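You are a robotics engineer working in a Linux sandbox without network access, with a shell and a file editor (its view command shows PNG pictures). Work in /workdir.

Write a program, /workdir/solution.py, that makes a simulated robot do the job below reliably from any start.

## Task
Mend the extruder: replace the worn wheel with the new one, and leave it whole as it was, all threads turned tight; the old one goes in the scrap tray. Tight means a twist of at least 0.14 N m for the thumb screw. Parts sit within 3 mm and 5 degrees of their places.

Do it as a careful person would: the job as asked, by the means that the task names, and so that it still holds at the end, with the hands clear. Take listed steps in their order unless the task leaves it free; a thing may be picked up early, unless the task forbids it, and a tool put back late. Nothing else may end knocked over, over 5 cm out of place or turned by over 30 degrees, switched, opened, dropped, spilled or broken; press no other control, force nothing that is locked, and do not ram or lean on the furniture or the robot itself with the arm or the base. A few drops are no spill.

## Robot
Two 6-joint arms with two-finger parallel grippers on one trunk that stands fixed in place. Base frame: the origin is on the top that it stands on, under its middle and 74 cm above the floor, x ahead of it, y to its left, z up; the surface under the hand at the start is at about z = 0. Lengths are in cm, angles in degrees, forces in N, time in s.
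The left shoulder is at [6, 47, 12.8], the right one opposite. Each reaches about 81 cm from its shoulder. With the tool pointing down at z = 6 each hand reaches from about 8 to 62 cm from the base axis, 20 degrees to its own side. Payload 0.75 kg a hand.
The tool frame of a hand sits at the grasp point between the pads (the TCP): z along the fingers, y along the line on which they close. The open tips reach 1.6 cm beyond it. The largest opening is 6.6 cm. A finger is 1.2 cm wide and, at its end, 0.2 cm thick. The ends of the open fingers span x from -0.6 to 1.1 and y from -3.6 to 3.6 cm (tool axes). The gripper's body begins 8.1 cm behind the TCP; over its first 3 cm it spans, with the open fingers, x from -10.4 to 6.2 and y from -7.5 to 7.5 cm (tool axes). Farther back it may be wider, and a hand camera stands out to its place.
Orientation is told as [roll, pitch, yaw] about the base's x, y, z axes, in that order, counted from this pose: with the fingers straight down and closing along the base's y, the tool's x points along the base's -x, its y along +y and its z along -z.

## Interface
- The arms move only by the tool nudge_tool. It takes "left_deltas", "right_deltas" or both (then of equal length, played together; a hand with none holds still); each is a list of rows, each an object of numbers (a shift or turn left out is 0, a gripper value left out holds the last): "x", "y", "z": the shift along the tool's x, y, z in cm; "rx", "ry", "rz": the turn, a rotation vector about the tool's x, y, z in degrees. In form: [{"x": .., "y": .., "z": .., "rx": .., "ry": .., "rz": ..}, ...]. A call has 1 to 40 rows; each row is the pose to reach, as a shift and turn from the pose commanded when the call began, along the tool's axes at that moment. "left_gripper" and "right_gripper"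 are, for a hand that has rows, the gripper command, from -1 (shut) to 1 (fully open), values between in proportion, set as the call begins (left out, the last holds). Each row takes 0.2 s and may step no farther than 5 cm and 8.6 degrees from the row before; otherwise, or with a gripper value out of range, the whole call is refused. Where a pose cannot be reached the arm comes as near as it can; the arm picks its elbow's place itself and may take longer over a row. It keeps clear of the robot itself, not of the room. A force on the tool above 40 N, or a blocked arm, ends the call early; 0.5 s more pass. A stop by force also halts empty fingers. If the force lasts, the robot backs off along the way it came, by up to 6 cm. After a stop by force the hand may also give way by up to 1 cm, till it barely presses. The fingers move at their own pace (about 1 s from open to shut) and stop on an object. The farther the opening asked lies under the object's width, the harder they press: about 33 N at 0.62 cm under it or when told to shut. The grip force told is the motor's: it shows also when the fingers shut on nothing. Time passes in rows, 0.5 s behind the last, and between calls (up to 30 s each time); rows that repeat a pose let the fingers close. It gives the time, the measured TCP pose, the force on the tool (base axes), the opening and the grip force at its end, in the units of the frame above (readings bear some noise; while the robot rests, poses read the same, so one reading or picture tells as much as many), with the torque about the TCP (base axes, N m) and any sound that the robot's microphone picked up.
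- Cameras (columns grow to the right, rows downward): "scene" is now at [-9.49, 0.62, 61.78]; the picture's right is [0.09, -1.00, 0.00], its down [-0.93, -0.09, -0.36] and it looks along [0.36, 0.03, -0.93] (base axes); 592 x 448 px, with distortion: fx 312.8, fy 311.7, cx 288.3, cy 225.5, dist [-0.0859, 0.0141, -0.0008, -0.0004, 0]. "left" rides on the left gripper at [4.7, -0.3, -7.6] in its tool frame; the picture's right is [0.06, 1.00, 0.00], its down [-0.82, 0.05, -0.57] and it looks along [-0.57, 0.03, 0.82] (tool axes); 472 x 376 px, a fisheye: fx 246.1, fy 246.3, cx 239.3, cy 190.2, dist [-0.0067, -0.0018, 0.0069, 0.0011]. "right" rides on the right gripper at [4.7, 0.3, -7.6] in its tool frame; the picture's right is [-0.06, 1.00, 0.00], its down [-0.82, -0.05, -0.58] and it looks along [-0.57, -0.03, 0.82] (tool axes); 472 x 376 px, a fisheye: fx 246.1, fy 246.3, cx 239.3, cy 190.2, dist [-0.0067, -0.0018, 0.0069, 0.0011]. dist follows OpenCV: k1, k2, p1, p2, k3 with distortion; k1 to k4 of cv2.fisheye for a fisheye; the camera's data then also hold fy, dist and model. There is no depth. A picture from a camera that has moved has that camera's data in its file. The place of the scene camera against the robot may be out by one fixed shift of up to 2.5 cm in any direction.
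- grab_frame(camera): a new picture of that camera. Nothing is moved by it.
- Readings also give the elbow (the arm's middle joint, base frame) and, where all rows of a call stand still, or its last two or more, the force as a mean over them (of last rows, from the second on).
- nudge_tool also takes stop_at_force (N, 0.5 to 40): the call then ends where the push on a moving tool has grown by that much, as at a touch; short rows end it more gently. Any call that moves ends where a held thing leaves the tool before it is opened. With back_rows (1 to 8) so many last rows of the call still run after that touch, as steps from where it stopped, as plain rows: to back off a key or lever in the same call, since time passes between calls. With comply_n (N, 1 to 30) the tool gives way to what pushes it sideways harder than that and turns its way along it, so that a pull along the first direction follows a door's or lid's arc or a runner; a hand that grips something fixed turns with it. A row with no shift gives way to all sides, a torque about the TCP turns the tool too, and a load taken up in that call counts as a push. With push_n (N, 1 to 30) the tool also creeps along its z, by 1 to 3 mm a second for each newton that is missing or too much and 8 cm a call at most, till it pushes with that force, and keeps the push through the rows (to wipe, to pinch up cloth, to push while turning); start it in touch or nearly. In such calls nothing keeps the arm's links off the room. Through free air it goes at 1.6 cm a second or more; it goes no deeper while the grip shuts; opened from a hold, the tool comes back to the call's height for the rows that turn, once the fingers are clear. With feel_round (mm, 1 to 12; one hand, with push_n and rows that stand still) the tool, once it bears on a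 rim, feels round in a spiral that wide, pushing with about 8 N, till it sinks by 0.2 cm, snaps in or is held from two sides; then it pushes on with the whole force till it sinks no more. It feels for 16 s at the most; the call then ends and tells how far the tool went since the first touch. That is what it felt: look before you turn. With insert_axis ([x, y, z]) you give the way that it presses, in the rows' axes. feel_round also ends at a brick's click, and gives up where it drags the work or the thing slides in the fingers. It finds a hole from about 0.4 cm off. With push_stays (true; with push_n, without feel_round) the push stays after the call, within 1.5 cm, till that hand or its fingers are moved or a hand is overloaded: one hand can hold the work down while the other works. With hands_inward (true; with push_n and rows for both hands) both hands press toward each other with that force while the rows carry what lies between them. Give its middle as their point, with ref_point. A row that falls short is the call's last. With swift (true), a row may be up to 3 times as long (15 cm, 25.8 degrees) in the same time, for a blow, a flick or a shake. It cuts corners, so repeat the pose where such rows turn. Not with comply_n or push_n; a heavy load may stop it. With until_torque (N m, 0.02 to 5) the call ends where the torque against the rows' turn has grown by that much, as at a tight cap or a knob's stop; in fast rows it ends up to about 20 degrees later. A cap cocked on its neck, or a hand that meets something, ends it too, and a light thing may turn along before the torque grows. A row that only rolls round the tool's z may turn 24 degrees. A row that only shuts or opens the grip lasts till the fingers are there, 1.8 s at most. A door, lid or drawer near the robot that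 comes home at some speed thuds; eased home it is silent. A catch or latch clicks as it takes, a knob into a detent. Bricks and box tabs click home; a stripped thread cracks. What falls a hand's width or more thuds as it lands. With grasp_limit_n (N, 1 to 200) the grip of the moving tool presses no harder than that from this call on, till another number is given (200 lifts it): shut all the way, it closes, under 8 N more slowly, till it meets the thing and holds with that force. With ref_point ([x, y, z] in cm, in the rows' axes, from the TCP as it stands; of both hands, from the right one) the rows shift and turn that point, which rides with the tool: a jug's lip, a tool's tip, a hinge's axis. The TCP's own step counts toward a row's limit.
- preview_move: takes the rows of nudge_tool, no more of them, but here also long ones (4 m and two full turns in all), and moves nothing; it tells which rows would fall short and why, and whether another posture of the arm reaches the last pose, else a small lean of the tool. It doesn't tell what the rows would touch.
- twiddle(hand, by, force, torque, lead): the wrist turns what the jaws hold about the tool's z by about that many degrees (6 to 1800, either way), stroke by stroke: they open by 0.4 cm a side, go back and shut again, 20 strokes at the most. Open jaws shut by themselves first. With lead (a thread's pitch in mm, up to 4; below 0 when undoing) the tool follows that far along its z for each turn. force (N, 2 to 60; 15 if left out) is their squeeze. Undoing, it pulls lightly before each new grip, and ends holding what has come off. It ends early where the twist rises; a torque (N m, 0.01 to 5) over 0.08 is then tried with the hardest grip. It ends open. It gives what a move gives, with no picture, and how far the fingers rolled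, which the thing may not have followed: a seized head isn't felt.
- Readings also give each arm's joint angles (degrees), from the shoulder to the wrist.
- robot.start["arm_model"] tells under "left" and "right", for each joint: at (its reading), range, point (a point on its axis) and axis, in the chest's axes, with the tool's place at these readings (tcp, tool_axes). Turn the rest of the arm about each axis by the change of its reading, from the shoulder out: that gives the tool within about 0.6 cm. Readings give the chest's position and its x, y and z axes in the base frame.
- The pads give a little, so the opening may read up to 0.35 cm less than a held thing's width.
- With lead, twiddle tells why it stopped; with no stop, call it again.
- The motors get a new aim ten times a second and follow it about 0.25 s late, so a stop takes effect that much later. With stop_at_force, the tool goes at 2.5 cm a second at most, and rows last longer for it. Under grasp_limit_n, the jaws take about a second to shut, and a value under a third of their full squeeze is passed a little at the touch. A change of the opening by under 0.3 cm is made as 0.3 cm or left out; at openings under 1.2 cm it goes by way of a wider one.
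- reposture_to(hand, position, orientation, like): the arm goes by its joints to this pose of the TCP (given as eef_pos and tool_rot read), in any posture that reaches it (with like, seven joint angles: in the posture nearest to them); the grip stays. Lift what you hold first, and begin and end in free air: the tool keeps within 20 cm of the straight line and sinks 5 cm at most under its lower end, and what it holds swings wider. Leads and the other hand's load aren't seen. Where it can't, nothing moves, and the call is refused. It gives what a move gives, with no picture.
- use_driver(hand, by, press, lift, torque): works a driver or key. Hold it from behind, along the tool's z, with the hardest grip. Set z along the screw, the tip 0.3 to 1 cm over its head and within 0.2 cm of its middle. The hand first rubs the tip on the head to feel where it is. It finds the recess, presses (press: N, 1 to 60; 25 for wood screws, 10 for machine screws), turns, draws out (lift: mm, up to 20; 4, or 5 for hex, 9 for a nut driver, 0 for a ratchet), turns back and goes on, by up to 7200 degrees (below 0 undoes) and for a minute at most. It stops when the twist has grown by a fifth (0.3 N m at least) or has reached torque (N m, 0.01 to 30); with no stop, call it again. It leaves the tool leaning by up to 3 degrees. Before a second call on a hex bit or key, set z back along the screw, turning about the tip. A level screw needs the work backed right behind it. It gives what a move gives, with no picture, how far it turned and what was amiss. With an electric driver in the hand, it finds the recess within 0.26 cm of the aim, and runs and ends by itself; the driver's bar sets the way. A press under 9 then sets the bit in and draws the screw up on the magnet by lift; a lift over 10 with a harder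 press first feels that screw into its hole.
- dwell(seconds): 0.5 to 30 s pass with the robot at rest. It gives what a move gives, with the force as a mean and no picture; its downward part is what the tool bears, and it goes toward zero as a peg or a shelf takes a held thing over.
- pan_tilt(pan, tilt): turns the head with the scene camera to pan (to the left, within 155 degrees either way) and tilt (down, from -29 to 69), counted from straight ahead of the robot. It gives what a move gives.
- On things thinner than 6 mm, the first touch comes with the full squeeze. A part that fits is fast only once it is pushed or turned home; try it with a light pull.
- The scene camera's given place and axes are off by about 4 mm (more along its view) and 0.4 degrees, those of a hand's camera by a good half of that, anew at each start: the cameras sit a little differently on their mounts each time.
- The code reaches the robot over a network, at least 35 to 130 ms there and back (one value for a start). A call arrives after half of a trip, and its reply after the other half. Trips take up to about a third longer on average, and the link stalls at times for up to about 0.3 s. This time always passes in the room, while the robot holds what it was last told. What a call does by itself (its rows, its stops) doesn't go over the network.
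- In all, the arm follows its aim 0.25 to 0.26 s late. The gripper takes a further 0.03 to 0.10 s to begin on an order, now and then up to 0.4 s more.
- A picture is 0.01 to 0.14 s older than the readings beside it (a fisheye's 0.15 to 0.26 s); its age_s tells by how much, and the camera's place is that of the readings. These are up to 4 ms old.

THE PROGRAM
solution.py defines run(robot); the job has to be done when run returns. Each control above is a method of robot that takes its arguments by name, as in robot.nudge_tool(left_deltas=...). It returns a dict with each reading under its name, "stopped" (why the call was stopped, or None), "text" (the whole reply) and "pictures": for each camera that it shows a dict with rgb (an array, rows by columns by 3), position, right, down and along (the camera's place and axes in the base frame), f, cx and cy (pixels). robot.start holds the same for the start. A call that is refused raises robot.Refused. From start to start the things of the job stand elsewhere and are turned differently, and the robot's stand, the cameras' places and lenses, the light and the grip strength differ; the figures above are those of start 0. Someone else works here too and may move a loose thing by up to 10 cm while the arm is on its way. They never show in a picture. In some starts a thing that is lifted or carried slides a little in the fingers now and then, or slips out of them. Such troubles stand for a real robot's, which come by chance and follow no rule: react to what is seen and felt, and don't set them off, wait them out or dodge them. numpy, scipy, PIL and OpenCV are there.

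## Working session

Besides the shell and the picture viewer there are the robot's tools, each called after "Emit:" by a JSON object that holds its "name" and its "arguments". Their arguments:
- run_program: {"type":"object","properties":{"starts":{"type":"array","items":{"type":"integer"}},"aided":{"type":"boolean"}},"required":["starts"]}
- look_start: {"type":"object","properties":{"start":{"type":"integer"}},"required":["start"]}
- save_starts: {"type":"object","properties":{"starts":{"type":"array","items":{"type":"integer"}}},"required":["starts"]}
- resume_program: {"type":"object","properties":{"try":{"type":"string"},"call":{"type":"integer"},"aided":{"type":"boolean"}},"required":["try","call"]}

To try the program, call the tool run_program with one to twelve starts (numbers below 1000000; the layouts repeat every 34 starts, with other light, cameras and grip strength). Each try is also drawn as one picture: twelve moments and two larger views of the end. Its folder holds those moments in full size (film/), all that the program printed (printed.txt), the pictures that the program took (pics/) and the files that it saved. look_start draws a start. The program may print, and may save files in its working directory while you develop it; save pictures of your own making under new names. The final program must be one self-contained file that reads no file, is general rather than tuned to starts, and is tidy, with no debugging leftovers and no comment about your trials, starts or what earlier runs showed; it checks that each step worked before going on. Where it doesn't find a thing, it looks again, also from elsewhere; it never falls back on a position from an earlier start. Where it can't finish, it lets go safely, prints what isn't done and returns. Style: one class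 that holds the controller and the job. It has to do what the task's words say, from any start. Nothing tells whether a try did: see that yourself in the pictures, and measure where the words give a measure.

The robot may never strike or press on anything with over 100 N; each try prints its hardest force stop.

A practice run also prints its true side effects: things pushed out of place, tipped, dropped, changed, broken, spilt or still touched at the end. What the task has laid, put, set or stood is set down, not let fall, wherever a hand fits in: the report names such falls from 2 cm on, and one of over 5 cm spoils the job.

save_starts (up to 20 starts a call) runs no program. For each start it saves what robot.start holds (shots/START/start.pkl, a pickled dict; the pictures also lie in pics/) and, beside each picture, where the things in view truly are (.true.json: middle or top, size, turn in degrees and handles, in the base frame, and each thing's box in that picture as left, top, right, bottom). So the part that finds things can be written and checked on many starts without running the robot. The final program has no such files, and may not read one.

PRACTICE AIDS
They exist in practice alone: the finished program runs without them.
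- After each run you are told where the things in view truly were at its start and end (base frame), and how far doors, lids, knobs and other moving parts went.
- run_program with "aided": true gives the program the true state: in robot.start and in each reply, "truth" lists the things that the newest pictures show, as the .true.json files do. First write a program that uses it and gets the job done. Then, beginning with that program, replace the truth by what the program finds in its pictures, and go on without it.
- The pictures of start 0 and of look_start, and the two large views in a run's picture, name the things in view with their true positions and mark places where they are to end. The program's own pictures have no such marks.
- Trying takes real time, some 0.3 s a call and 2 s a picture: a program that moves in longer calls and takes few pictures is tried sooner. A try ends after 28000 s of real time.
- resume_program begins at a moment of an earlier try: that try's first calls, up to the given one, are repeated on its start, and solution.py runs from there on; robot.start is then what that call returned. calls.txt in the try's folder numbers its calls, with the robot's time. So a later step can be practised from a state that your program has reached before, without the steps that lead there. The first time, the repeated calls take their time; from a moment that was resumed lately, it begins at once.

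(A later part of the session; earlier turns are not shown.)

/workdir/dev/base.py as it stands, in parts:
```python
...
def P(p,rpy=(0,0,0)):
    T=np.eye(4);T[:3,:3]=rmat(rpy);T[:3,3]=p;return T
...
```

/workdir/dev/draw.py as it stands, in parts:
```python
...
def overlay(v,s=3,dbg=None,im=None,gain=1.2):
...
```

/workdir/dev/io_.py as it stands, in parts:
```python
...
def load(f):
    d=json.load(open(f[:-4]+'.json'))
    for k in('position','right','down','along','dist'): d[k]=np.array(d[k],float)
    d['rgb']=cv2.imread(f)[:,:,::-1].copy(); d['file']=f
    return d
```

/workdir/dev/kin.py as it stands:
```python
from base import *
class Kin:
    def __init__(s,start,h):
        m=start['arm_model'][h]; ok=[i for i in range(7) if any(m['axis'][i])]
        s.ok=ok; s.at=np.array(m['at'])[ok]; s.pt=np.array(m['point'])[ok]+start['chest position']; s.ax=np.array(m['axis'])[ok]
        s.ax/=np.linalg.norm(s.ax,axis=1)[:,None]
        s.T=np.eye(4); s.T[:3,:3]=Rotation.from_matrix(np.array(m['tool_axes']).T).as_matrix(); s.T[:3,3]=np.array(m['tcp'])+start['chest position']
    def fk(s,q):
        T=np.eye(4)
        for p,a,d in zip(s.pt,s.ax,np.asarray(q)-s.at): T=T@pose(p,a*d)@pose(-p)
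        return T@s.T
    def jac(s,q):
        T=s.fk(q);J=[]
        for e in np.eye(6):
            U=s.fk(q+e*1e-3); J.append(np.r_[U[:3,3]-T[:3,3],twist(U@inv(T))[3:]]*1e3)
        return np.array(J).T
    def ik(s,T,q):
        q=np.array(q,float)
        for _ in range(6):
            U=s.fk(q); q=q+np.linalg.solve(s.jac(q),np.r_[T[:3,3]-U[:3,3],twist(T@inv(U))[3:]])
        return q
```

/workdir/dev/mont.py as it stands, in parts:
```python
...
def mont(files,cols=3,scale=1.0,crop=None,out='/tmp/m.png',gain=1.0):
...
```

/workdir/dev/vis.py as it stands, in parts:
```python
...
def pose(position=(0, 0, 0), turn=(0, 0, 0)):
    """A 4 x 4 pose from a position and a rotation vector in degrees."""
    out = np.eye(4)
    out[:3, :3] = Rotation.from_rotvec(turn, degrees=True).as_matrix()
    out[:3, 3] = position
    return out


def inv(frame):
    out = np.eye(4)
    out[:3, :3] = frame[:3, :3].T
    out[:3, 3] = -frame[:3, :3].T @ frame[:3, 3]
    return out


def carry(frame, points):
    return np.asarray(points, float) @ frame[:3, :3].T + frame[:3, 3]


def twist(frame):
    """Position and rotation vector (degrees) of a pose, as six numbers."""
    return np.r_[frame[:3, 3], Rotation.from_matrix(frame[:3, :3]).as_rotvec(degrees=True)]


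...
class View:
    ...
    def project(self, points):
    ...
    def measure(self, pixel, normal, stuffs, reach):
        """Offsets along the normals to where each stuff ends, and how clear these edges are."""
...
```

View /tmp/m.png

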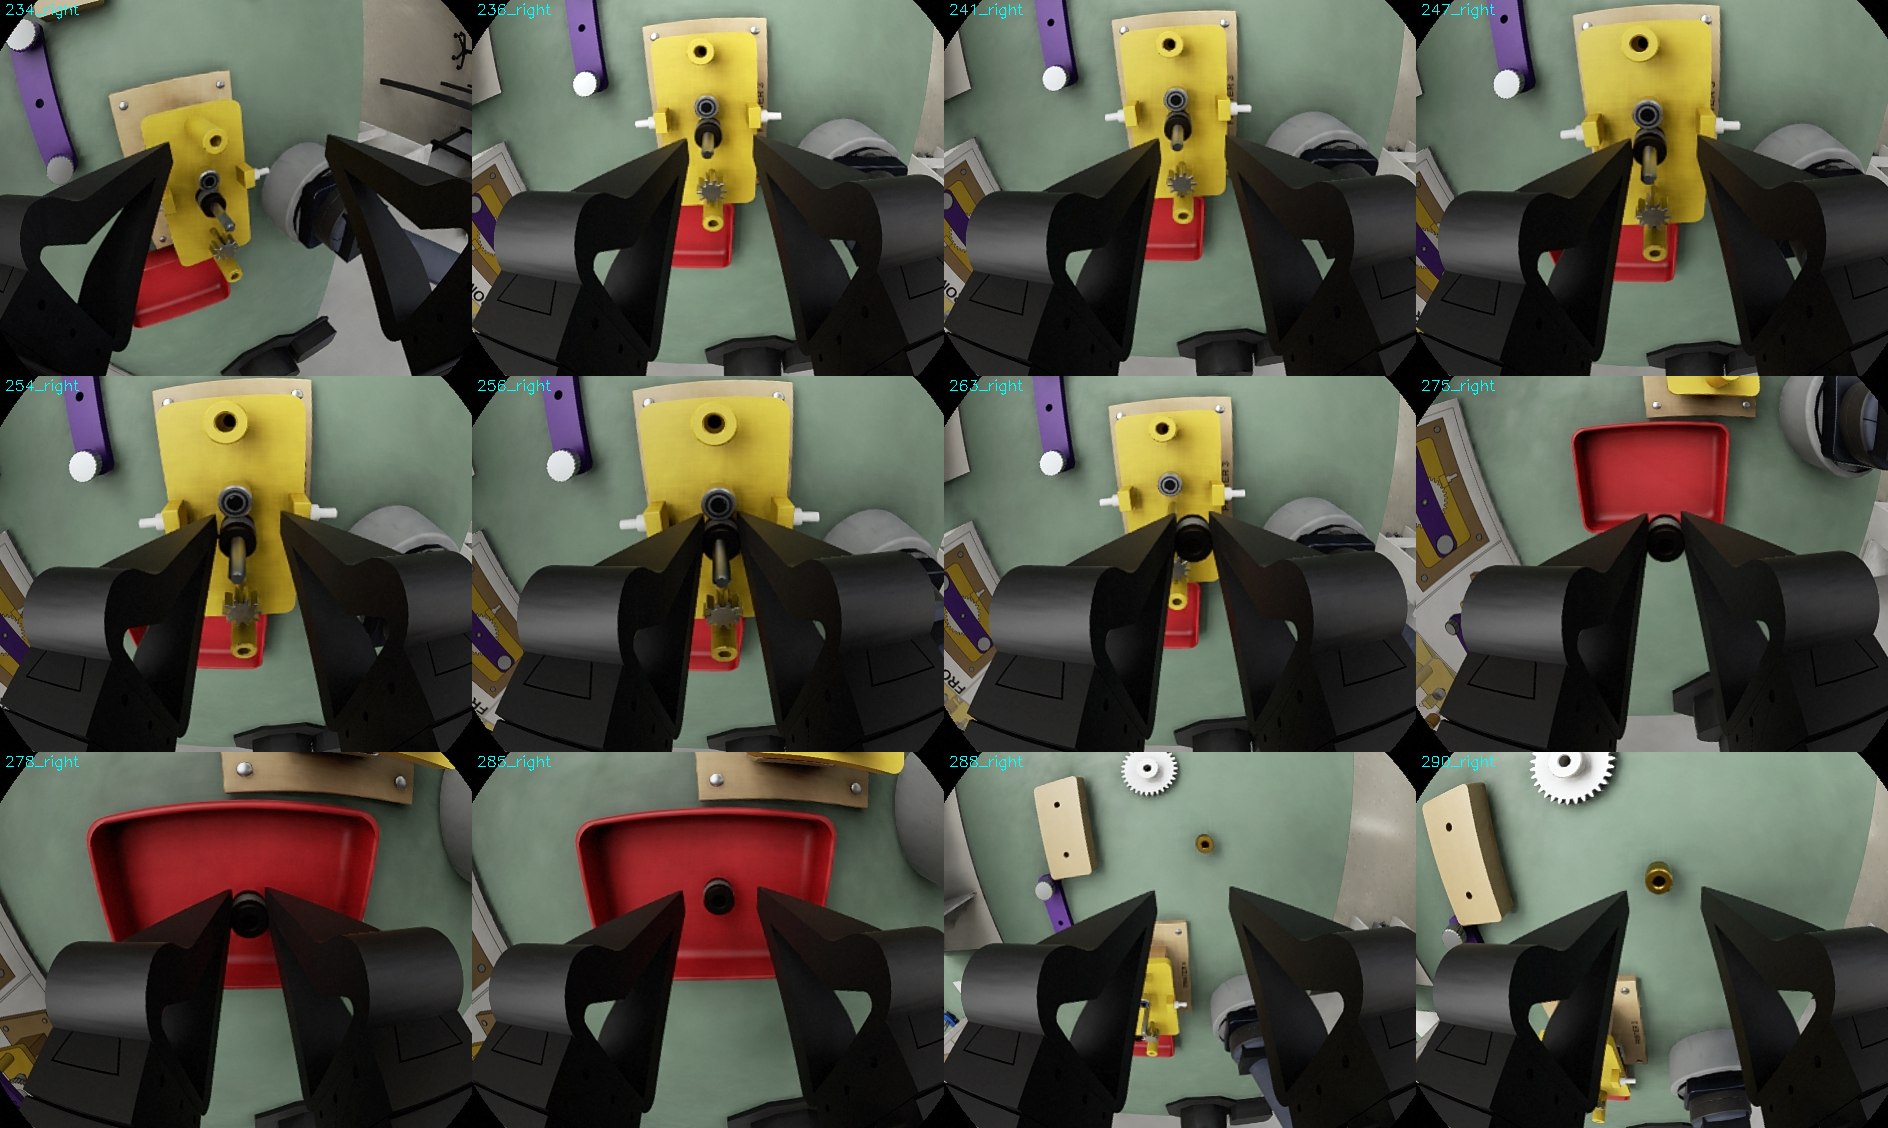

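```bash
cd /workdir; cat > dev/t6.py <<'E'
import sys; sys.path.insert(0,'/workdir/dev')
from kin import *
st=pickle.load(open('shots/1/start.pkl','rb')); K=Kin(st,'right')
for run in sys.argv[1:]:
    L=pickle.load(open('runs/%s/log.pkl'%run,'rb')); pq=None
    for i,l in enumerate(L):
        o=l['out']
        if 't' not in o or 'right_eef_pos' not in o: continue
        q=np.array(o['right_joint angles'])[K.ok]; M=P(o['right_eef_pos'],o['right_tool_rot'])
        J=K.jac(q); off=np.linalg.solve(J,np.r_[l['cmd'][:3,3]-M[:3,3],twist(l['cmd']@inv(M))[3:]])
        if pq is not None: print('%3d'%(i+1),'dq',np.array2string(q-pq,formatter={'float':lambda x:'%6.1f'%x}),'off',np.array2string(off,formatter={'float':lambda x:'%5.2f'%x}),M[:3,3],o.get('right_mean force',o['right_contact_force']), len(l['args'].get('right_deltas',[])))
        pq=q
E
python3 dev/t6.py 011_start1 010_start1
```

```text
  3 dq [   0.0    0.0   -0.1    0.4   -1.2   -0.2] off [ 0.06 -1.01 -0.18  0.06 -0.35  0.15] [11.06 -6.3  12.15] [-0.2, 0.1, -0.3] 2
  4 dq [   0.0    0.0    0.5   -0.2   -0.7    0.1] off [-0.07 -1.82  0.08  0.21 -0.04  0.09] [11.07 -6.25 11.92] [1.0, 4.5, 0.2] 2
  5 dq [  -0.1   -0.3    0.0    0.3    0.3    0.0] off [-0.10 -2.28  0.30  0.05 -0.07 -0.05] [11.02 -6.36 12.16] [0.4, 5.5, -0.9] 2
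  6 dq [   0.0   -0.3    0.1    0.0    0.2    0.0] off [-0.09 -2.48  0.47 -0.10 -0.30 -0.20] [11.03 -6.45 12.32] [0.6, 3.8, -0.5] 2
  8 dq [  -0.2    0.0    4.0    0.0   -5.4   -0.6] off [ 0.13 -0.95  0.24 -0.12 -0.42 -0.08] [11.24 -6.67 10.35] [0.0, 2.4, 2.1] 2
  9 dq [   0.2    0.8    0.0   -0.3   -0.1    0.1] off [ 0.09 -0.10 -0.24  0.11 -0.29 -0.11] [11.14 -6.66  9.74] [-0.3, -1.9, 1.1] 2
 10 dq [   0.0    0.9    0.0    0.0   -0.2    0.0] off [-0.01 -0.08 -0.71  0.34  0.08 -0.12] [11.11 -6.62  9.15] [-1.0, -3.7, 0.0] 2
 11 dq [   0.0    0.1   -0.7    0.6    0.3   -0.2] off [-0.05 -0.17 -0.56  0.01  0.12  0.09] [11.   -6.36  9.39] [-0.7, -4.1, -1.3] 2
 12 dq [   0.0    0.0    0.0   -0.3    0.1    0.0] off [-0.06 -0.37 -0.23 -0.07 -0.07  0.32] [11.1  -6.38  9.39] [-1.0, -2.3, -0.6] 2
 14 dq [   0.0    0.6    1.0   -0.2   -2.0    0.5] off [-0.08 -0.15  0.17  0.17 -0.30  0.16] [11.2  -6.3   8.44] [0.9, 0.7, 1.7] 2
 15 dq [  -0.2    0.0    0.6    0.0   -0.7   -0.1] off [ 0.11  0.08 -0.07  0.29  0.13  0.13] [11.29 -6.43  8.14] [1.2, 0.0, 3.0] 2
 16 dq [   0.0    0.1    0.0    0.1    0.1    0.2] off [ 0.29  0.30 -0.30  0.42  0.49 -0.11] [11.29 -6.45  8.13] [2.6, 0.1, 3.3] 2
 17 dq [   0.0    0.1   -0.2    0.0    0.2    0.0] off [ 0.50  0.40 -0.37  0.48  0.60 -0.33] [11.28 -6.45  8.13] [4.1, -1.6, 5.1] 2
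 18 dq [   0.0    0.1   -0.1    0.0    0.2   -0.2] off [ 0.68  0.40 -0.32  0.56  0.57 -0.29] [11.27 -6.44  8.12] [4.2, -0.6, 5.0] 2
 20 dq [  -0.2    0.2   -0.1   -0.7    0.2   -0.3] off [ 0.94  0.14 -0.20  1.28  0.39 -0.05] [11.67 -6.53  7.98] [6.12, -1.86, 4.97] 1
 22 dq [   0.0    0.2   -0.7   -0.1    1.0    0.0] off [ 0.90 -0.72 -0.53  1.33  1.09 -0.05] [11.67 -6.54  8.2 ] [7.62, 4.38, -5.4] 3
 23 dq [   0.0    0.0   -1.0    0.0    1.6    0.2] off [ 0.90 -1.47 -0.46  1.31  1.15 -0.01] [11.67 -6.52  8.7 ] [7.33, 5.74, -5.97] 3
 24 dq [  -0.1    0.0   -1.2    0.0    1.7    0.1] off [ 0.96 -2.07 -0.46  1.17  1.24  0.03] [11.67 -6.51  9.26] [7.48, 7.13, -6.67] 3
 25 dq [   0.0   -0.1   -1.1    0.0    1.8    0.1] off [ 0.95 -2.69 -0.34  1.15  1.12  0.05] [11.67 -6.49  9.88] [7.99, 8.3, -7.76] 3
 26 dq [   0.1   -0.4   -1.2    0.0    1.9    0.2] off [ 0.94 -2.74 -0.50  1.16  1.14 -0.03] [11.66 -6.52 10.76] [7.47, 8.48, -7.56] 3
 27 dq [   0.9   -1.0   -1.1    0.8    2.5    0.2] off [ 0.02 -2.16 -0.69  0.25  0.32 -0.01] [10.66 -6.67 12.12] [2.4, 2.55, -3.92] 3
 29 dq [  -0.8   -0.9   -2.2    0.0    2.8   -0.1] off [-0.03 -2.33 -0.50 -0.15 -0.04 -0.05] [11.23 -6.67 13.86] [-0.11, 0.74, -2.3] 3
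 30 dq [  -2.7   26.3  -43.0    0.0   14.8   -1.7] off [-0.08 -0.16 -1.03 -0.09  0.33 -0.11] [15.69  5.34 14.08] [-1.37, -6.41, -1.85] 7
 32 dq [   0.1    2.0   14.9    0.0  -17.4   -1.1] off [-0.11 -0.05 -0.56 -0.07  0.17 -0.13] [15.67  5.34  4.43] [0.15, 0.64, 1.19] 6
 34 dq [   0.0    0.2    0.4    0.0   -0.5    0.0] off [-0.10  0.01 -0.59 -0.07  0.14 -0.13] [15.67  5.32  4.07] [0.01, 0.65, 1.42] 3
 35 dq [   0.0    0.2    0.3    0.0   -0.5   -0.1] off [-0.08  0.06 -0.55 -0.07  0.06 -0.11] [15.69  5.31  3.73] [0.31, 0.49, 1.24] 3
 36 dq [  -0.1    0.3    0.4    0.0   -0.7   -0.1] off [-0.05  0.02 -0.69 -0.07  0.23 -0.07] [15.71  5.29  3.23] [0.0, 0.6, 1.46] 3
 37 dq [   0.0    0.1    0.1    0.0   -0.2    0.0] off [-0.05  0.12 -0.33 -0.06 -0.23 -0.10] [15.72  5.32  3.1 ] [-0.32, -1.69, 7.74] 3
 38 dq [   0.0    0.2    0.1    0.0   -0.2    0.0] off [-0.04 -0.06 -0.50 -0.05  0.02 -0.07] [15.73  5.29  2.85] [0.01, -0.25, 3.2] 1
 39 dq [   0.0   -0.1   -5.4    0.0    7.7    0.3] off [-0.01 -2.59 -0.08 -0.12 -0.14  0.14] [15.7   5.14  5.72] [-0.42, -0.95, -1.84] 4
 41 dq [  -0.1   -0.3  -13.0   -0.1   13.8    0.8] off [ 0.05 -2.74 -0.73 -0.13  0.24  0.19] [15.8   5.38 12.84] [0.2, 0.34, -1.63] 5
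 42 dq [   8.5  -58.4   76.9   -0.1  -21.1    7.3] off [-0.07 -1.50  0.25  0.10  0.04 -0.15] [  6.35 -21.28  15.2 ] [0.45, 2.82, 0.28] 12
 44 dq [   3.5    5.8   12.3    0.5  -19.4    2.0] off [-0.16  0.28 -0.22  0.31 -0.08 -0.30] [  4.85 -21.62   6.78] [0.11, 0.48, 1.95] 6
  3 dq [   1.7    0.0    0.5   -1.1   -0.5  -78.4] off [ 0.10 -1.11  0.18 -0.09 -0.31 -0.04] [11.07 -6.35 12.46] [0.44, 2.59, 1.32] 14
  5 dq [   0.1   -0.3    1.5   -0.9   -0.8   89.7] off [-0.03 -2.19 -0.17 -0.02  0.15  0.10] [11.25 -6.87 11.9 ] [0.54, 3.78, -0.7] 15
  7 dq [  -0.5   -0.1    0.0    1.9   -0.7   -0.6] off [-0.16 -0.64 -0.64  0.35  0.18 -0.45] [11.03 -6.57 11.92] [0.09, 0.21, 0.19] 3
  8 dq [  -0.2    0.0    0.0    0.5   -0.6   -0.8] off [-0.18 -1.08 -0.74  0.25  0.23 -0.10] [11.02 -6.33 11.94] [0.8, 1.3, 0.1] 2
  9 dq [   0.0    0.0    0.0    0.0    0.0    0.2] off [-0.15 -1.52 -0.78  0.09  0.30  0.04] [11.04 -6.3  11.96] [-0.8, 0.1, -1.5] 2
 10 dq [  -0.1    0.0   -0.2    0.0    0.2    0.0] off [-0.11 -1.91 -0.69 -0.03  0.10  0.08] [11.05 -6.32 12.07] [0.6, 2.2, -1.1] 2
 11 dq [   0.0   -0.1   -0.1   -0.3   -0.1    0.0] off [-0.02 -2.19 -0.55  0.11  0.08  0.19] [11.19 -6.25 12.16] [0.2, 2.8, -0.8] 2
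 12 dq [   0.2   -0.2    0.0   -0.1    0.0    0.3] off [-0.07 -2.27 -0.41  0.30  0.09  0.07] [11.11 -6.23 12.31] [1.4, 1.9, -1.4] 2
 14 dq [  -0.1    0.0    2.7    0.5   -4.2   -0.5] off [-0.04 -0.95  0.31  0.09 -0.34  0.25] [11.05 -6.09 11.01] [-0.1, 2.6, 2.1] 2
 15 dq [   0.0    0.6    0.8    0.0   -0.6    0.2] off [ 0.05 -0.15  0.04 -0.17 -0.18  0.33] [11.04 -6.35 10.15] [0.4, 0.3, 1.4] 2
 16 dq [   0.1    0.5    0.2   -0.5   -0.1    0.3] off [ 0.02  0.27 -0.54  0.09  0.28 -0.02] [11.12 -6.44  9.71] [-0.7, -4.1, 4.4] 2
 17 dq [  -0.2    0.3   -0.4    0.2    0.4   -0.6] off [ 0.08  0.44 -0.74  0.19  0.28  0.22] [11.13 -6.41  9.72] [-0.7, -6.4, 5.7] 2
 18 dq [   0.1    0.2   -0.4    0.0    0.4    0.5] off [ 0.15  0.31 -0.49  0.27 -0.29 -0.17] [11.13 -6.38  9.73] [-1.0, -7.7, 6.7] 2
 20 dq [  -0.5    0.0   -0.1   -0.6   -0.1    0.1] off [ 0.57  0.27 -0.40  0.89 -0.15 -0.16] [11.64 -6.37  9.73] [2.98, -6.85, 6.31] 1
 22 dq [   0.0    0.2   -0.6   -0.1    1.0    0.1] off [ 0.58 -0.54 -0.81  0.94  0.57 -0.23] [11.67 -6.38  9.95] [4.13, -3.03, -2.39] 3
 23 dq [   0.0    0.0   -1.3    0.0    1.9    0.3] off [ 0.58 -1.15 -0.68  0.90  0.44 -0.40] [11.66 -6.36 10.58] [4.72, -3.06, -2.96] 3
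 24 dq [   0.0    0.0   -1.2    0.0    1.7    0.1] off [ 0.56 -1.69 -0.66  0.86  0.46 -0.38] [11.64 -6.34 11.2 ] [4.9, -1.56, -3.82] 3
 25 dq [   0.4   -0.1   -1.4    0.3    1.9    0.0] off [ 0.17 -2.14 -0.56  0.49  0.35 -0.26] [11.25 -6.24 11.93] [3.02, -0.19, -1.98] 3
 27 dq [ -10.4  -42.2   41.0    0.1    0.5  -10.8] off [ 0.09 -1.19  0.02  0.07  0.29 -0.12] [ 11.42 -28.18  14.3 ] [1.24, 2.66, -0.28] 10
 28 dq [   5.7    7.8   14.7    0.6  -23.7    4.0] off [-0.03  0.24 -0.16  0.39 -0.07 -0.27] [  9.39 -28.42   4.71] [0.29, -0.31, 1.72] 6
 30 dq [   0.0    0.8    0.4    0.0   -1.2    0.0] off [-0.10  0.25 -0.12  0.39 -0.11 -0.45] [  9.37 -28.4    4.33] [0.48, 0.26, 2.1] 3
 31 dq [   0.1    0.7    0.2    0.1   -1.0    0.0] off [-0.16  0.30  0.01  0.37 -0.19 -0.51] [  9.36 -28.33   4.  ] [0.57, 0.03, 1.95] 3
 32 dq [   0.1    1.0    0.3    0.1   -1.2    0.0] off [-0.28 -0.03  0.19  0.40 -0.13 -0.65] [  9.35 -28.23   3.56] [0.41, -0.07, 2.01] 3
 33 dq [   0.0    0.7    0.5    0.1   -1.3    0.0] off [-0.23 -0.00  0.02  0.37  0.12 -0.68] [  9.35 -28.26   3.1 ] [0.17, -0.03, 2.07] 3
 34 dq [   0.0    0.7    0.4    0.0   -1.0   -0.2] off [-0.31 -0.01  0.10  0.41 -0.05 -0.70] [  9.33 -28.26   2.73] [-0.07, 0.18, 1.88] 3
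 35 dq [   0.0    0.1    0.0    0.0   -0.1    0.0] off [-0.31 -0.09  0.04  0.40  0.09 -0.68] [  9.33 -28.27   2.68] [-0.34, 0.15, 2.21] 1
 36 dq [  -0.1   -6.9   -4.9   -0.2   13.4    0.7] off [-0.14 -1.23 -0.51 -0.08  0.14 -0.10] [  9.16 -28.67   7.08] [0.28, 0.32, -2.31] 4
 38 dq [  -0.3    8.6  -24.8   -0.4   15.1    0.6] off [ 0.09  0.16 -0.72 -0.09  0.05  0.22] [ 11.25 -20.63  15.42] [-0.48, -2.05, -1.04] 6
 39 dq [   4.5   26.3  -27.0   -0.1    0.6    4.7] off [ 0.20 -0.08 -0.76  0.01  0.06  0.20] [11.41 -6.66 13.26] [-0.72, -3.38, -0.92] 7
 41 dq [   1.1    0.9    1.3   -1.2   -2.7  -88.5] off [ 0.12 -0.12 -0.14  0.02 -0.05 -0.10] [11.08 -6.36 11.99] [-0.16, -0.48, 1.17] 15
 43 dq [   9.4    0.0    3.6  -27.4   -1.3   18.1] off [ 0.15 -0.44  0.21 -0.39  0.10  0.30] [13.2  -6.58 11.93] [0.23, 1.3, 1.02] 6
 45 dq [  -9.5   -0.3   -0.7   26.2   -0.5  -77.6] off [-0.24 -0.20 -0.82  0.16  0.58 -0.16] [11.45 -7.24 10.77] [-0.74, -4.39, -0.77] 12
 47 dq [  -0.3    0.6   -2.0    0.2    1.5  104.0] off [-0.11 -0.07 -0.92 -0.09  0.46  0.21] [11.62 -6.76 11.29] [-0.79, -4.09, -0.65] 17
 49 dq [   1.0    0.1    0.1   -0.2   -0.2   91.3] off [-0.02 -0.70 -0.03  0.15 -0.14 -0.19] [11.04 -6.7  11.18] [0.35, 1.74, 1.01] 15
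 51 dq [  -3.4    1.0   -1.4    5.0    1.2   40.2] off [-0.35 -0.17 -0.60  0.46 -0.16 -0.15] [11.83 -6.45 11.25] [-0.67, -3.85, -0.36] 9
 53 dq [  -0.4    0.0    0.8    0.2   -1.9   58.9] off [-0.20 -1.17 -0.16  0.16  0.02  0.21] [12.08 -6.24 10.85] [0.62, 3.09, 0.64] 11
 55 dq [  12.3    1.1   -0.7  -27.0    2.7  -39.1] off [ 0.03 -1.33  0.20 -0.29 -0.23 -0.42] [12.21 -5.99 11.55] [-0.04, 2.72, 0.54] 12
 57 dq [ -12.3   -1.9    0.2   26.5   -0.8  -65.0] off [-0.35 -0.12 -0.75  0.41  0.17 -0.54] [12.14 -6.66 11.64] [-1.15, -3.74, -0.81] 10
 59 dq [ -11.6   -0.7    5.4   22.0    7.7  -62.2] off [-0.26 -0.83 -0.12  0.26  0.07 -0.27] [ 11.61 -10.06  12.18] [0.13, 0.47, -0.1] 10
```

```bash
cd /workdir; python3 - <<'E'
import sys; sys.path.insert(0,'dev')
from base import *; from mont import mont
ims=[]
for s in range(0,34):
    st=pickle.load(open('shots/%d/start.pkl'%s,'rb'))
    for h in('right',):
        v=View(st['pictures'][h]); m=inv(P(st[h+'_eef_pos'],st[h+'_tool_rot']))@v.read
        if s<12: print(s,twist(m),v.p['f'],v.p['cx'],v.p['cy'],st[h+'_gripper_width'])
for f in ['runs/011_start1/pics/288_right.png','runs/010_start1/pics/209_right.png']:
    ims.append(cv2.imread(f)[120:220,130:370])
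mont(ims,1,7,gain=1.7)
E
```

```text
0 [  4.71   0.3   -7.57 -26.89 -28.48  90.26] 246.1 239.3 190.2 6.61
1 [  4.69   0.24  -7.56 -26.89 -28.64  90.19] 246.1 239.3 190.2 6.61
2 [  4.74   0.29  -7.58 -26.84 -28.6   90.2 ] 246.1 239.3 190.2 6.6
3 [  4.68   0.24  -7.59 -26.9  -28.62  90.21] 246.1 239.3 190.2 6.61
4 [  4.69   0.24  -7.56 -26.78 -28.56  90.11] 246.1 239.3 190.2 6.6
5 [  4.71   0.34  -7.57 -26.99 -28.49  90.19] 246.1 239.3 190.2 6.59
6 [  4.68   0.3   -7.57 -26.9  -28.48  90.23] 246.1 239.3 190.2 6.6
7 [  4.73   0.29  -7.58 -26.84 -28.61  90.24] 246.1 239.3 190.2 6.6
8 [  4.7    0.33  -7.57 -26.9  -28.49  90.28] 246.1 239.3 190.2 6.6
9 [  4.75   0.26  -7.58 -26.88 -28.54  90.27] 246.1 239.3 190.2 6.59
10 [  4.68   0.32  -7.58 -26.91 -28.53  90.28] 246.1 239.3 190.2 6.59
11 [  4.69   0.28  -7.56 -26.84 -28.58  90.19] 246.1 239.3 190.2 6.6
```

View /tmp/m.png

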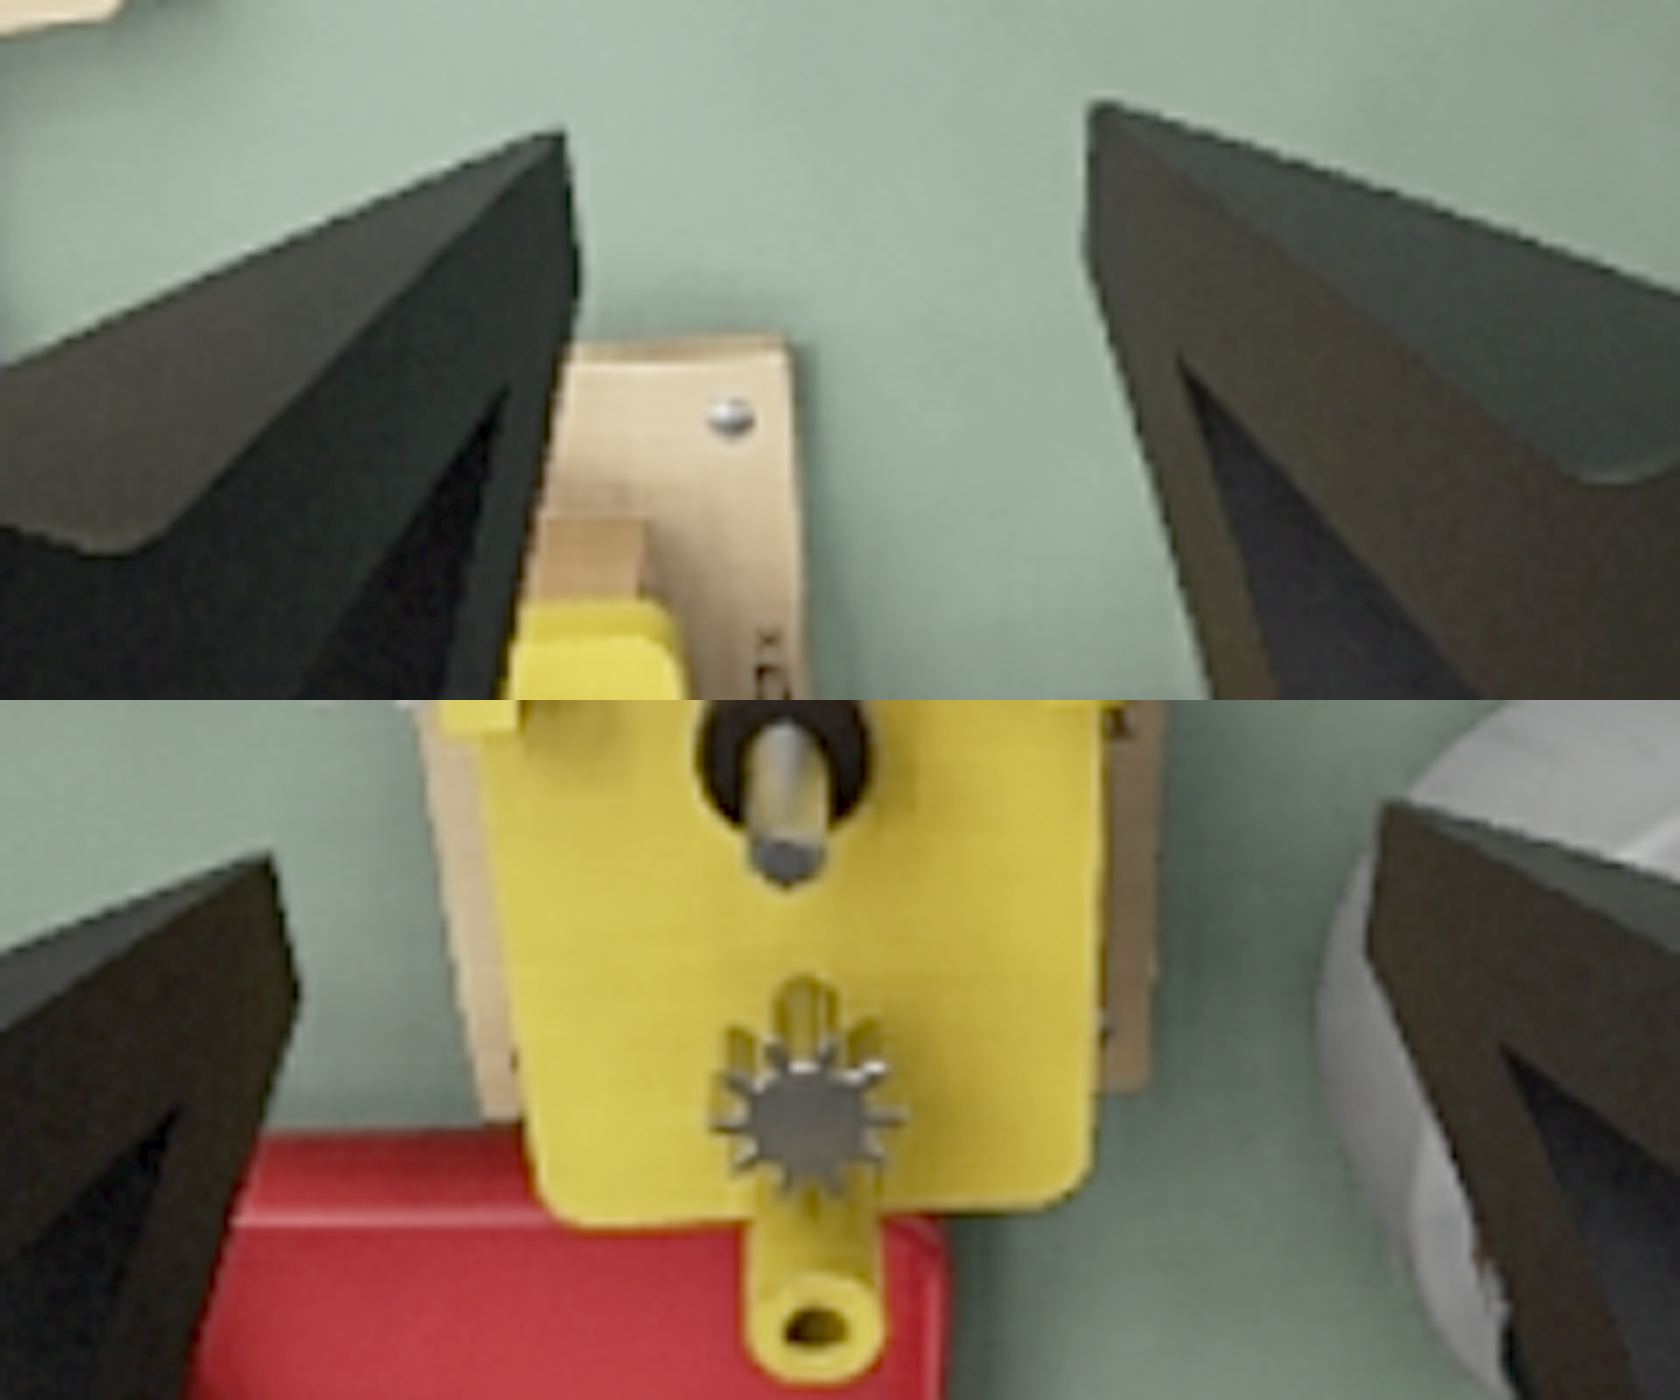

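```bash
cd /workdir; cat > dev/t7.py <<'E'
import sys; sys.path.insert(0,'/workdir/dev')
from base import *; from mont import mont; from draw import overlay
from scipy.optimize import least_squares
M={}
data=[]
for s in range(34):
    st=pickle.load(open('shots/%d/start.pkl'%s,'rb'))
    v=View(st['pictures']['right']); data.append(dict(v=v,s=s,w=st['right_gripper_width']))
for run in('010_start1','011_start1','006_start1','009_start1'):
    w=None
    for l in pickle.load(open('runs/%s/log.pkl'%run,'rb')):
        o=l['out']
        if 'right_gripper_width' in o: w=o['right_gripper_width']; f=o['right_grasp_force']; T=P(o['right_eef_pos'],o['right_tool_rot'])
        if 'pic' in l and l['pic']['model']=='fisheye' and w and f<3:
            data.append(dict(v=View(l['pic']),s=1,w=w)); M[len(M)]=twist(inv(T)@data[-1]['v'].read)
m=np.median(list(M.values()),0); print(m); m=pose(m[:3],m[3:])
print(len(data),sorted(set(round(d['w'],1) for d in data)))
def wires(g,w):
    xa,ya,za,xb,zb,cx,cy,dx,dy=g
    out=[]
    for side in(1,-1):
        A=np.array([xa,w/2+ya,za]);B=np.array([xb,w/2+ya,zb]);C=B+np.array([cx,cy,-1])*1.5;D=A+np.array([dx,dy,-1])*1.5
        for a,b,o,n in((A,B,(0,-1,0),6),(B,C,(0,-1,0),10),(A,D,(1,0,1),10)):
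            t=np.linspace(.2,.8 if n==6 else 1,n)[:,None]; f=np.array([1,side,1])
            out.append(((a+(b-a)*t)*f,np.tile((b-a)*f,(n,1)),np.tile(o*f,(n,1))))
    return [np.vstack(c) for c in zip(*out)]
def px(d,g,t):
    p,tan,o=wires(g,d['w']); F=inv(pose(t)@m); v=d['v']
    u=v.project(carry(F,p)); a=v.project(carry(F,p+.01*tan))-u; n=np.c_[a[:,1],-a[:,0]]/np.linalg.norm(a,axis=1)[:,None]
    n*=np.sign(((v.project(carry(F,p+.01*o))-u)*n).sum(1))[:,None]
    return u,n
g=np.array([.5,0,1.6,-.5,1.6,-.1,0,.2,.5]); T=np.zeros((34,3))
if __name__=='__main__':
  for it,reach in enumerate((14,10,6,3,2,2)):
    obs=[]
    for d in data:
        u,n=px(d,g,T[d['s']]); off,good,cov=d['v'].measure(u,n,np.array(['hole']*len(u)),reach)
        obs.append((u+n*off[:,None],n,good)); d['v'].dbg=(u,n,off,good,good&(abs(off)<1))
    def res(x):
        g=x[:9];T=x[9:].reshape(34,3)
        return np.concatenate([((px(d,g,T[d['s']])[0]-o[0])*o[1]).sum(1)*o[2] for d,o in zip(data,obs)]+[T.ravel()*.5,T.mean(0)*100,[g[6]*3,(g[4]-g[2])*10]])
    r=least_squares(res,np.r_[g,T.ravel()],loss='cauchy',f_scale=max(.4,reach/5),max_nfev=6); g=r.x[:9];T=r.x[9:].reshape(34,3)
    print(reach,g.round(3).tolist(),np.sqrt(np.mean(np.minimum(r.fun**2,1))),T[1],T.std(0),np.mean([o[2].mean() for o in obs]))
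  print(T)
  mont([overlay(data[i]['v'],3)[300:700,300:1100] for i in(0,3,5,10,36,40,55,60)],2)
E
time python3 dev/t7.py
```

```text
[  4.72   0.28  -7.58 -26.81 -28.52  90.19]
70 [2.6, 2.7, 3.0, 3.3, 3.6, 4.0, 6.5, 6.6]
14 [0.772, 0.063, 1.746, -0.415, 1.599, -0.084, 0.034, 0.167, 0.494] 0.8167739443959888 [-0.04 -0.38 -0.05] [0.03 0.07 0.01] 0.9365384615384618
10 [0.81, 0.044, 1.764, -0.384, 1.61, -0.091, 0.031, 0.193, 0.5] 0.6705028959672905 [-0.08 -0.38 -0.07] [0.03 0.08 0.01] 0.9508241758241758
6 [0.897, 0.003, 1.617, -0.174, 1.599, -0.295, 0.085, 0.18, 0.534] 0.4227326249810488 [-0.06 -0.38 -0.05] [0.13 0.18 0.1 ] 0.9467032967032968
3 [0.924, -0.005, 1.577, -0.125, 1.582, -0.355, 0.101, 0.159, 0.596] 0.3280803057138762 [-0.05 -0.38 -0.04] [0.14 0.18 0.14] 0.9524725274725276
2 [0.926, -0.007, 1.569, -0.122, 1.577, -0.366, 0.105, 0.155, 0.606] 0.3024924483803128 [-0.05 -0.38 -0.04] [0.14 0.18 0.15] 0.9505494505494507
2 [0.987, -0.008, 1.565, -0.06, 1.574, -0.371, 0.107, 0.148, 0.63] 0.2979869480749464 [ 0.01 -0.38 -0.04] [0.14 0.18 0.16] 0.9497252747252747
[[ 0.09  0.04 -0.17]
 [ 0.01 -0.38 -0.04]
 [ 0.16  0.02 -0.13]
 [-0.02  0.   -0.19]
 [ 0.24  0.34  0.26]
 [ 0.19  0.32 -0.05]
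 [ 0.09  0.05  0.  ]
 [ 0.05 -0.15 -0.16]
 [ 0.13 -0.08 -0.13]
 [-0.   -0.03  0.25]
 [-0.06 -0.34 -0.05]
 [ 0.15 -0.24  0.24]
 [ 0.3   0.42 -0.17]
 [ 0.02  0.06  0.17]
 [ 0.1   0.29 -0.02]
 [-0.07  0.09 -0.08]
 [ 0.05 -0.18  0.11]
 [ 0.16  0.06 -0.01]
 [-0.19 -0.04 -0.05]
 [-0.1   0.09 -0.07]
 [ 0.21  0.04 -0.05]
 [ 0.31 -0.03 -0.07]
 [ 0.13 -0.01 -0.1 ]
 [-0.16  0.25  0.1 ]
 [-0.25  0.11  0.01]
 [ 0.2  -0.13 -0.12]
 [ 0.07 -0.13 -0.46]
 [-0.03  0.04  0.26]
 [-0.06 -0.18  0.02]
 [-0.21  0.13  0.05]
 [-0.09 -0.03  0.27]
 [-0.13 -0.02  0.12]
 [ 0.09 -0.13  0.04]
 [ 0.04  0.18  0.22]]
real	0m54.144s
user	0m55.532s
sys	0m0.912s
```

View /tmp/m.png

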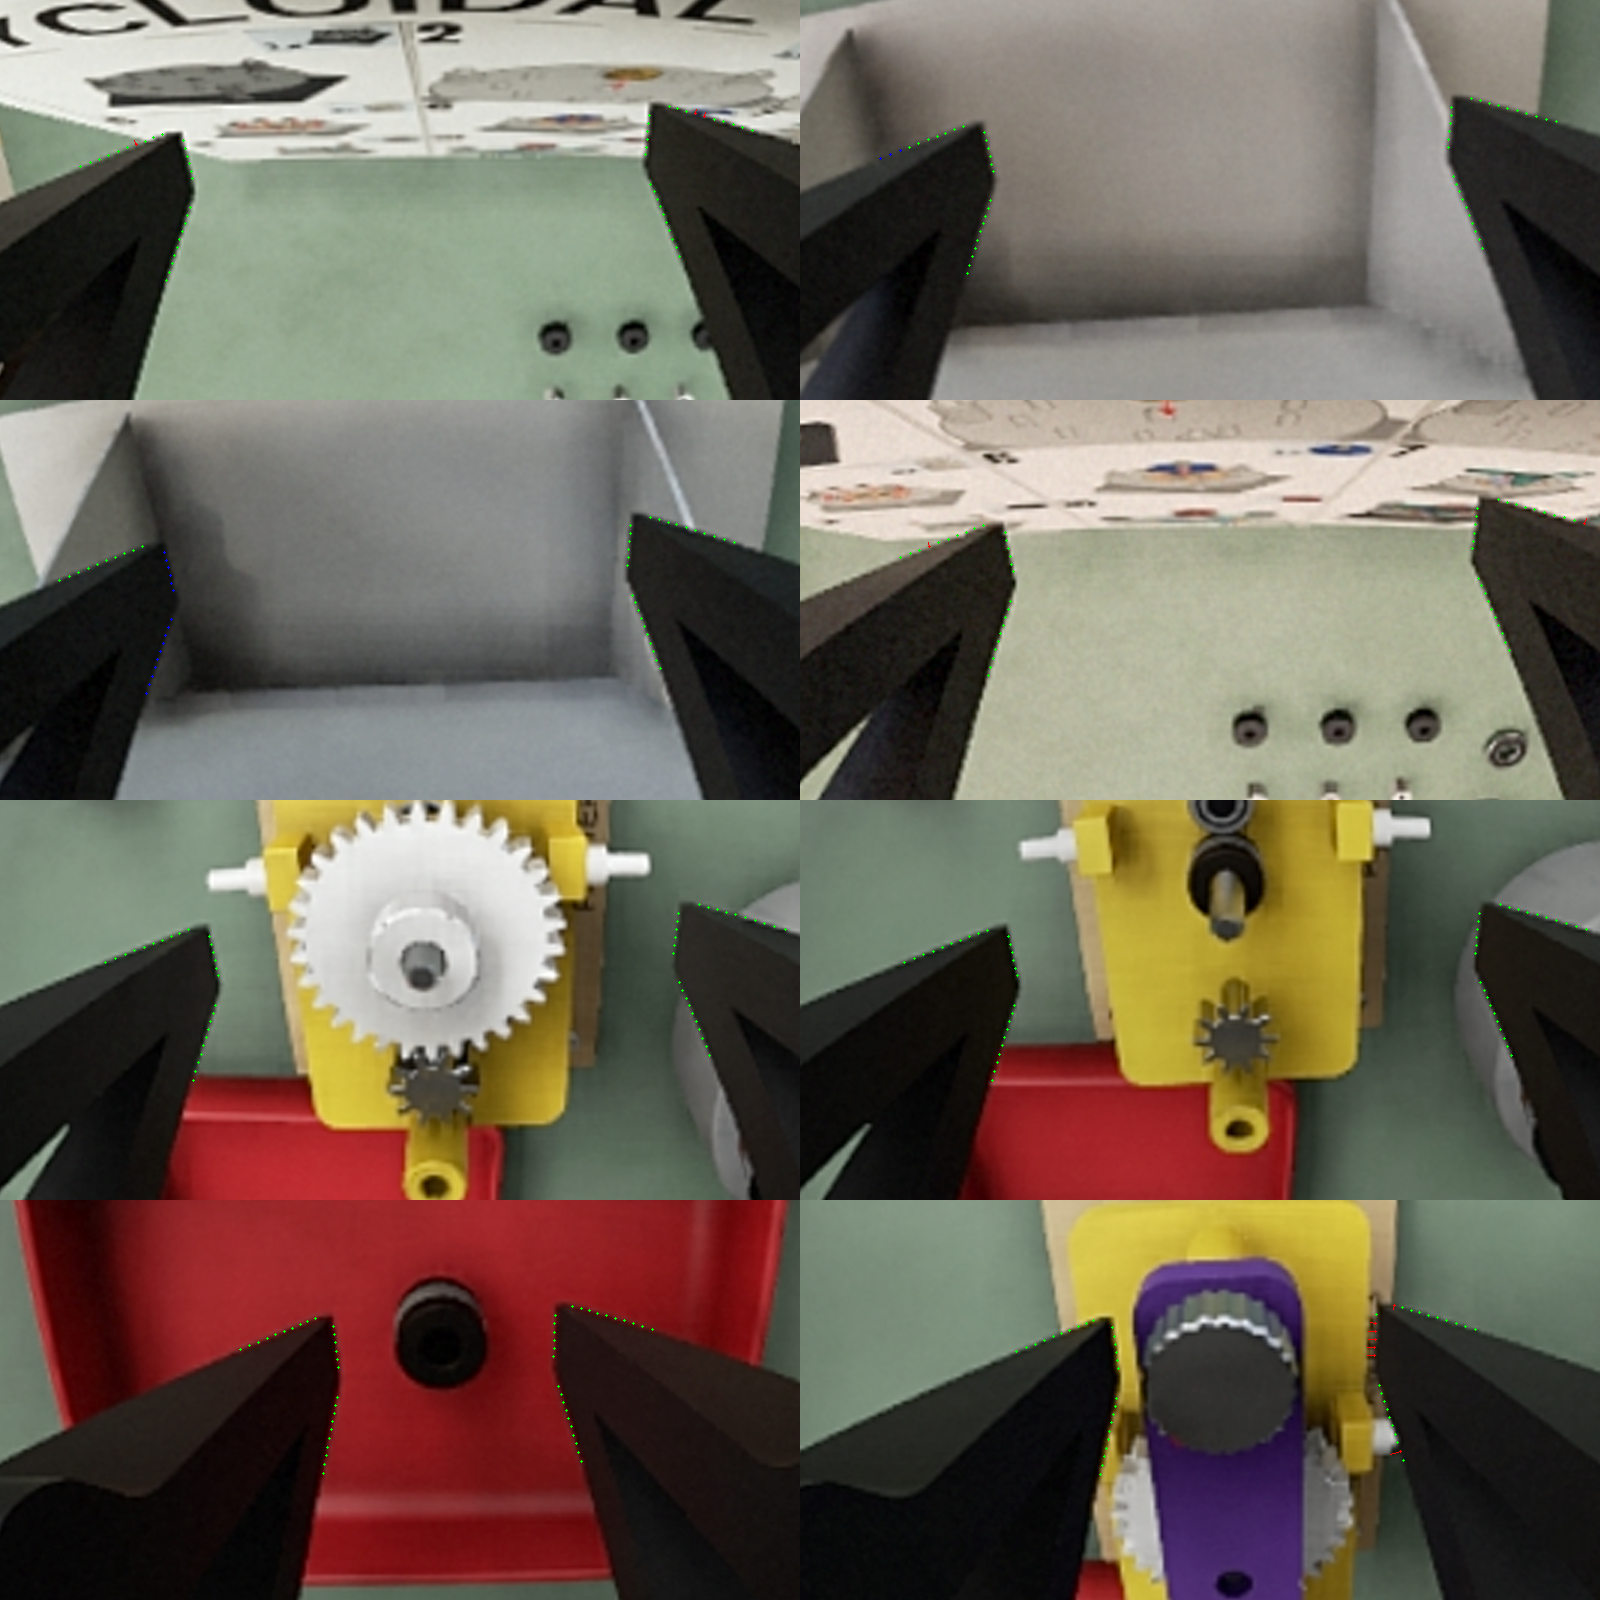

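```bash
cd /workdir; python3 - <<'E'
import sys; sys.path.insert(0,'dev')
from base import *; from mont import mont
ims=[cv2.imread('runs/011_start1/pics/290_right.png')[95:160,210:275],cv2.imread('runs/011_start1/pics/288_right.png')[60:125,228:293]]
mont(ims,2,11,gain=1.3)
st=pickle.load(open('shots/1/start.pkl','rb')); print(st['arm_model']['right'])
E
```

```text
{'at': [15.81, -15.49, 0.0, 101.66, 0.22, 94.2, 15.69], 'range': [[-175.0, 175.0], [-104.0, 70.0], [0.0, 0.0], [2.0, 178.0], [-175.0, 175.0], [-105.0, 126.0], [-175.0, 175.0]], 'point': [[6.0, -47.0, -4.8], [6.0, -47.0, 0.0], [6.0, -47.0, 0.0], [3.81, -47.62, 30.5], [23.01, -42.18, 31.84], [32.61, -39.46, 32.51], [32.54, -39.44, 22.03]], 'axis': [[0.0, 0.0, 1.0], [-0.2725, 0.9622, 0.0], [0.0, 0.0, 0.0], [-0.2725, 0.9622, 0.0], [0.96, 0.2718, 0.0668], [-0.2727, 0.9621, 0.0039], [-0.0073, 0.002, -1.0]], 'slides': [False, False, False, False, False, False, False], 'tcp': [32.48, -39.42, 12.53], 'tool_axes': [[-1.0, -0.0015, 0.0065], [-0.0015, 1.0, 0.002], [-0.0065, 0.002, -1.0]]}
```

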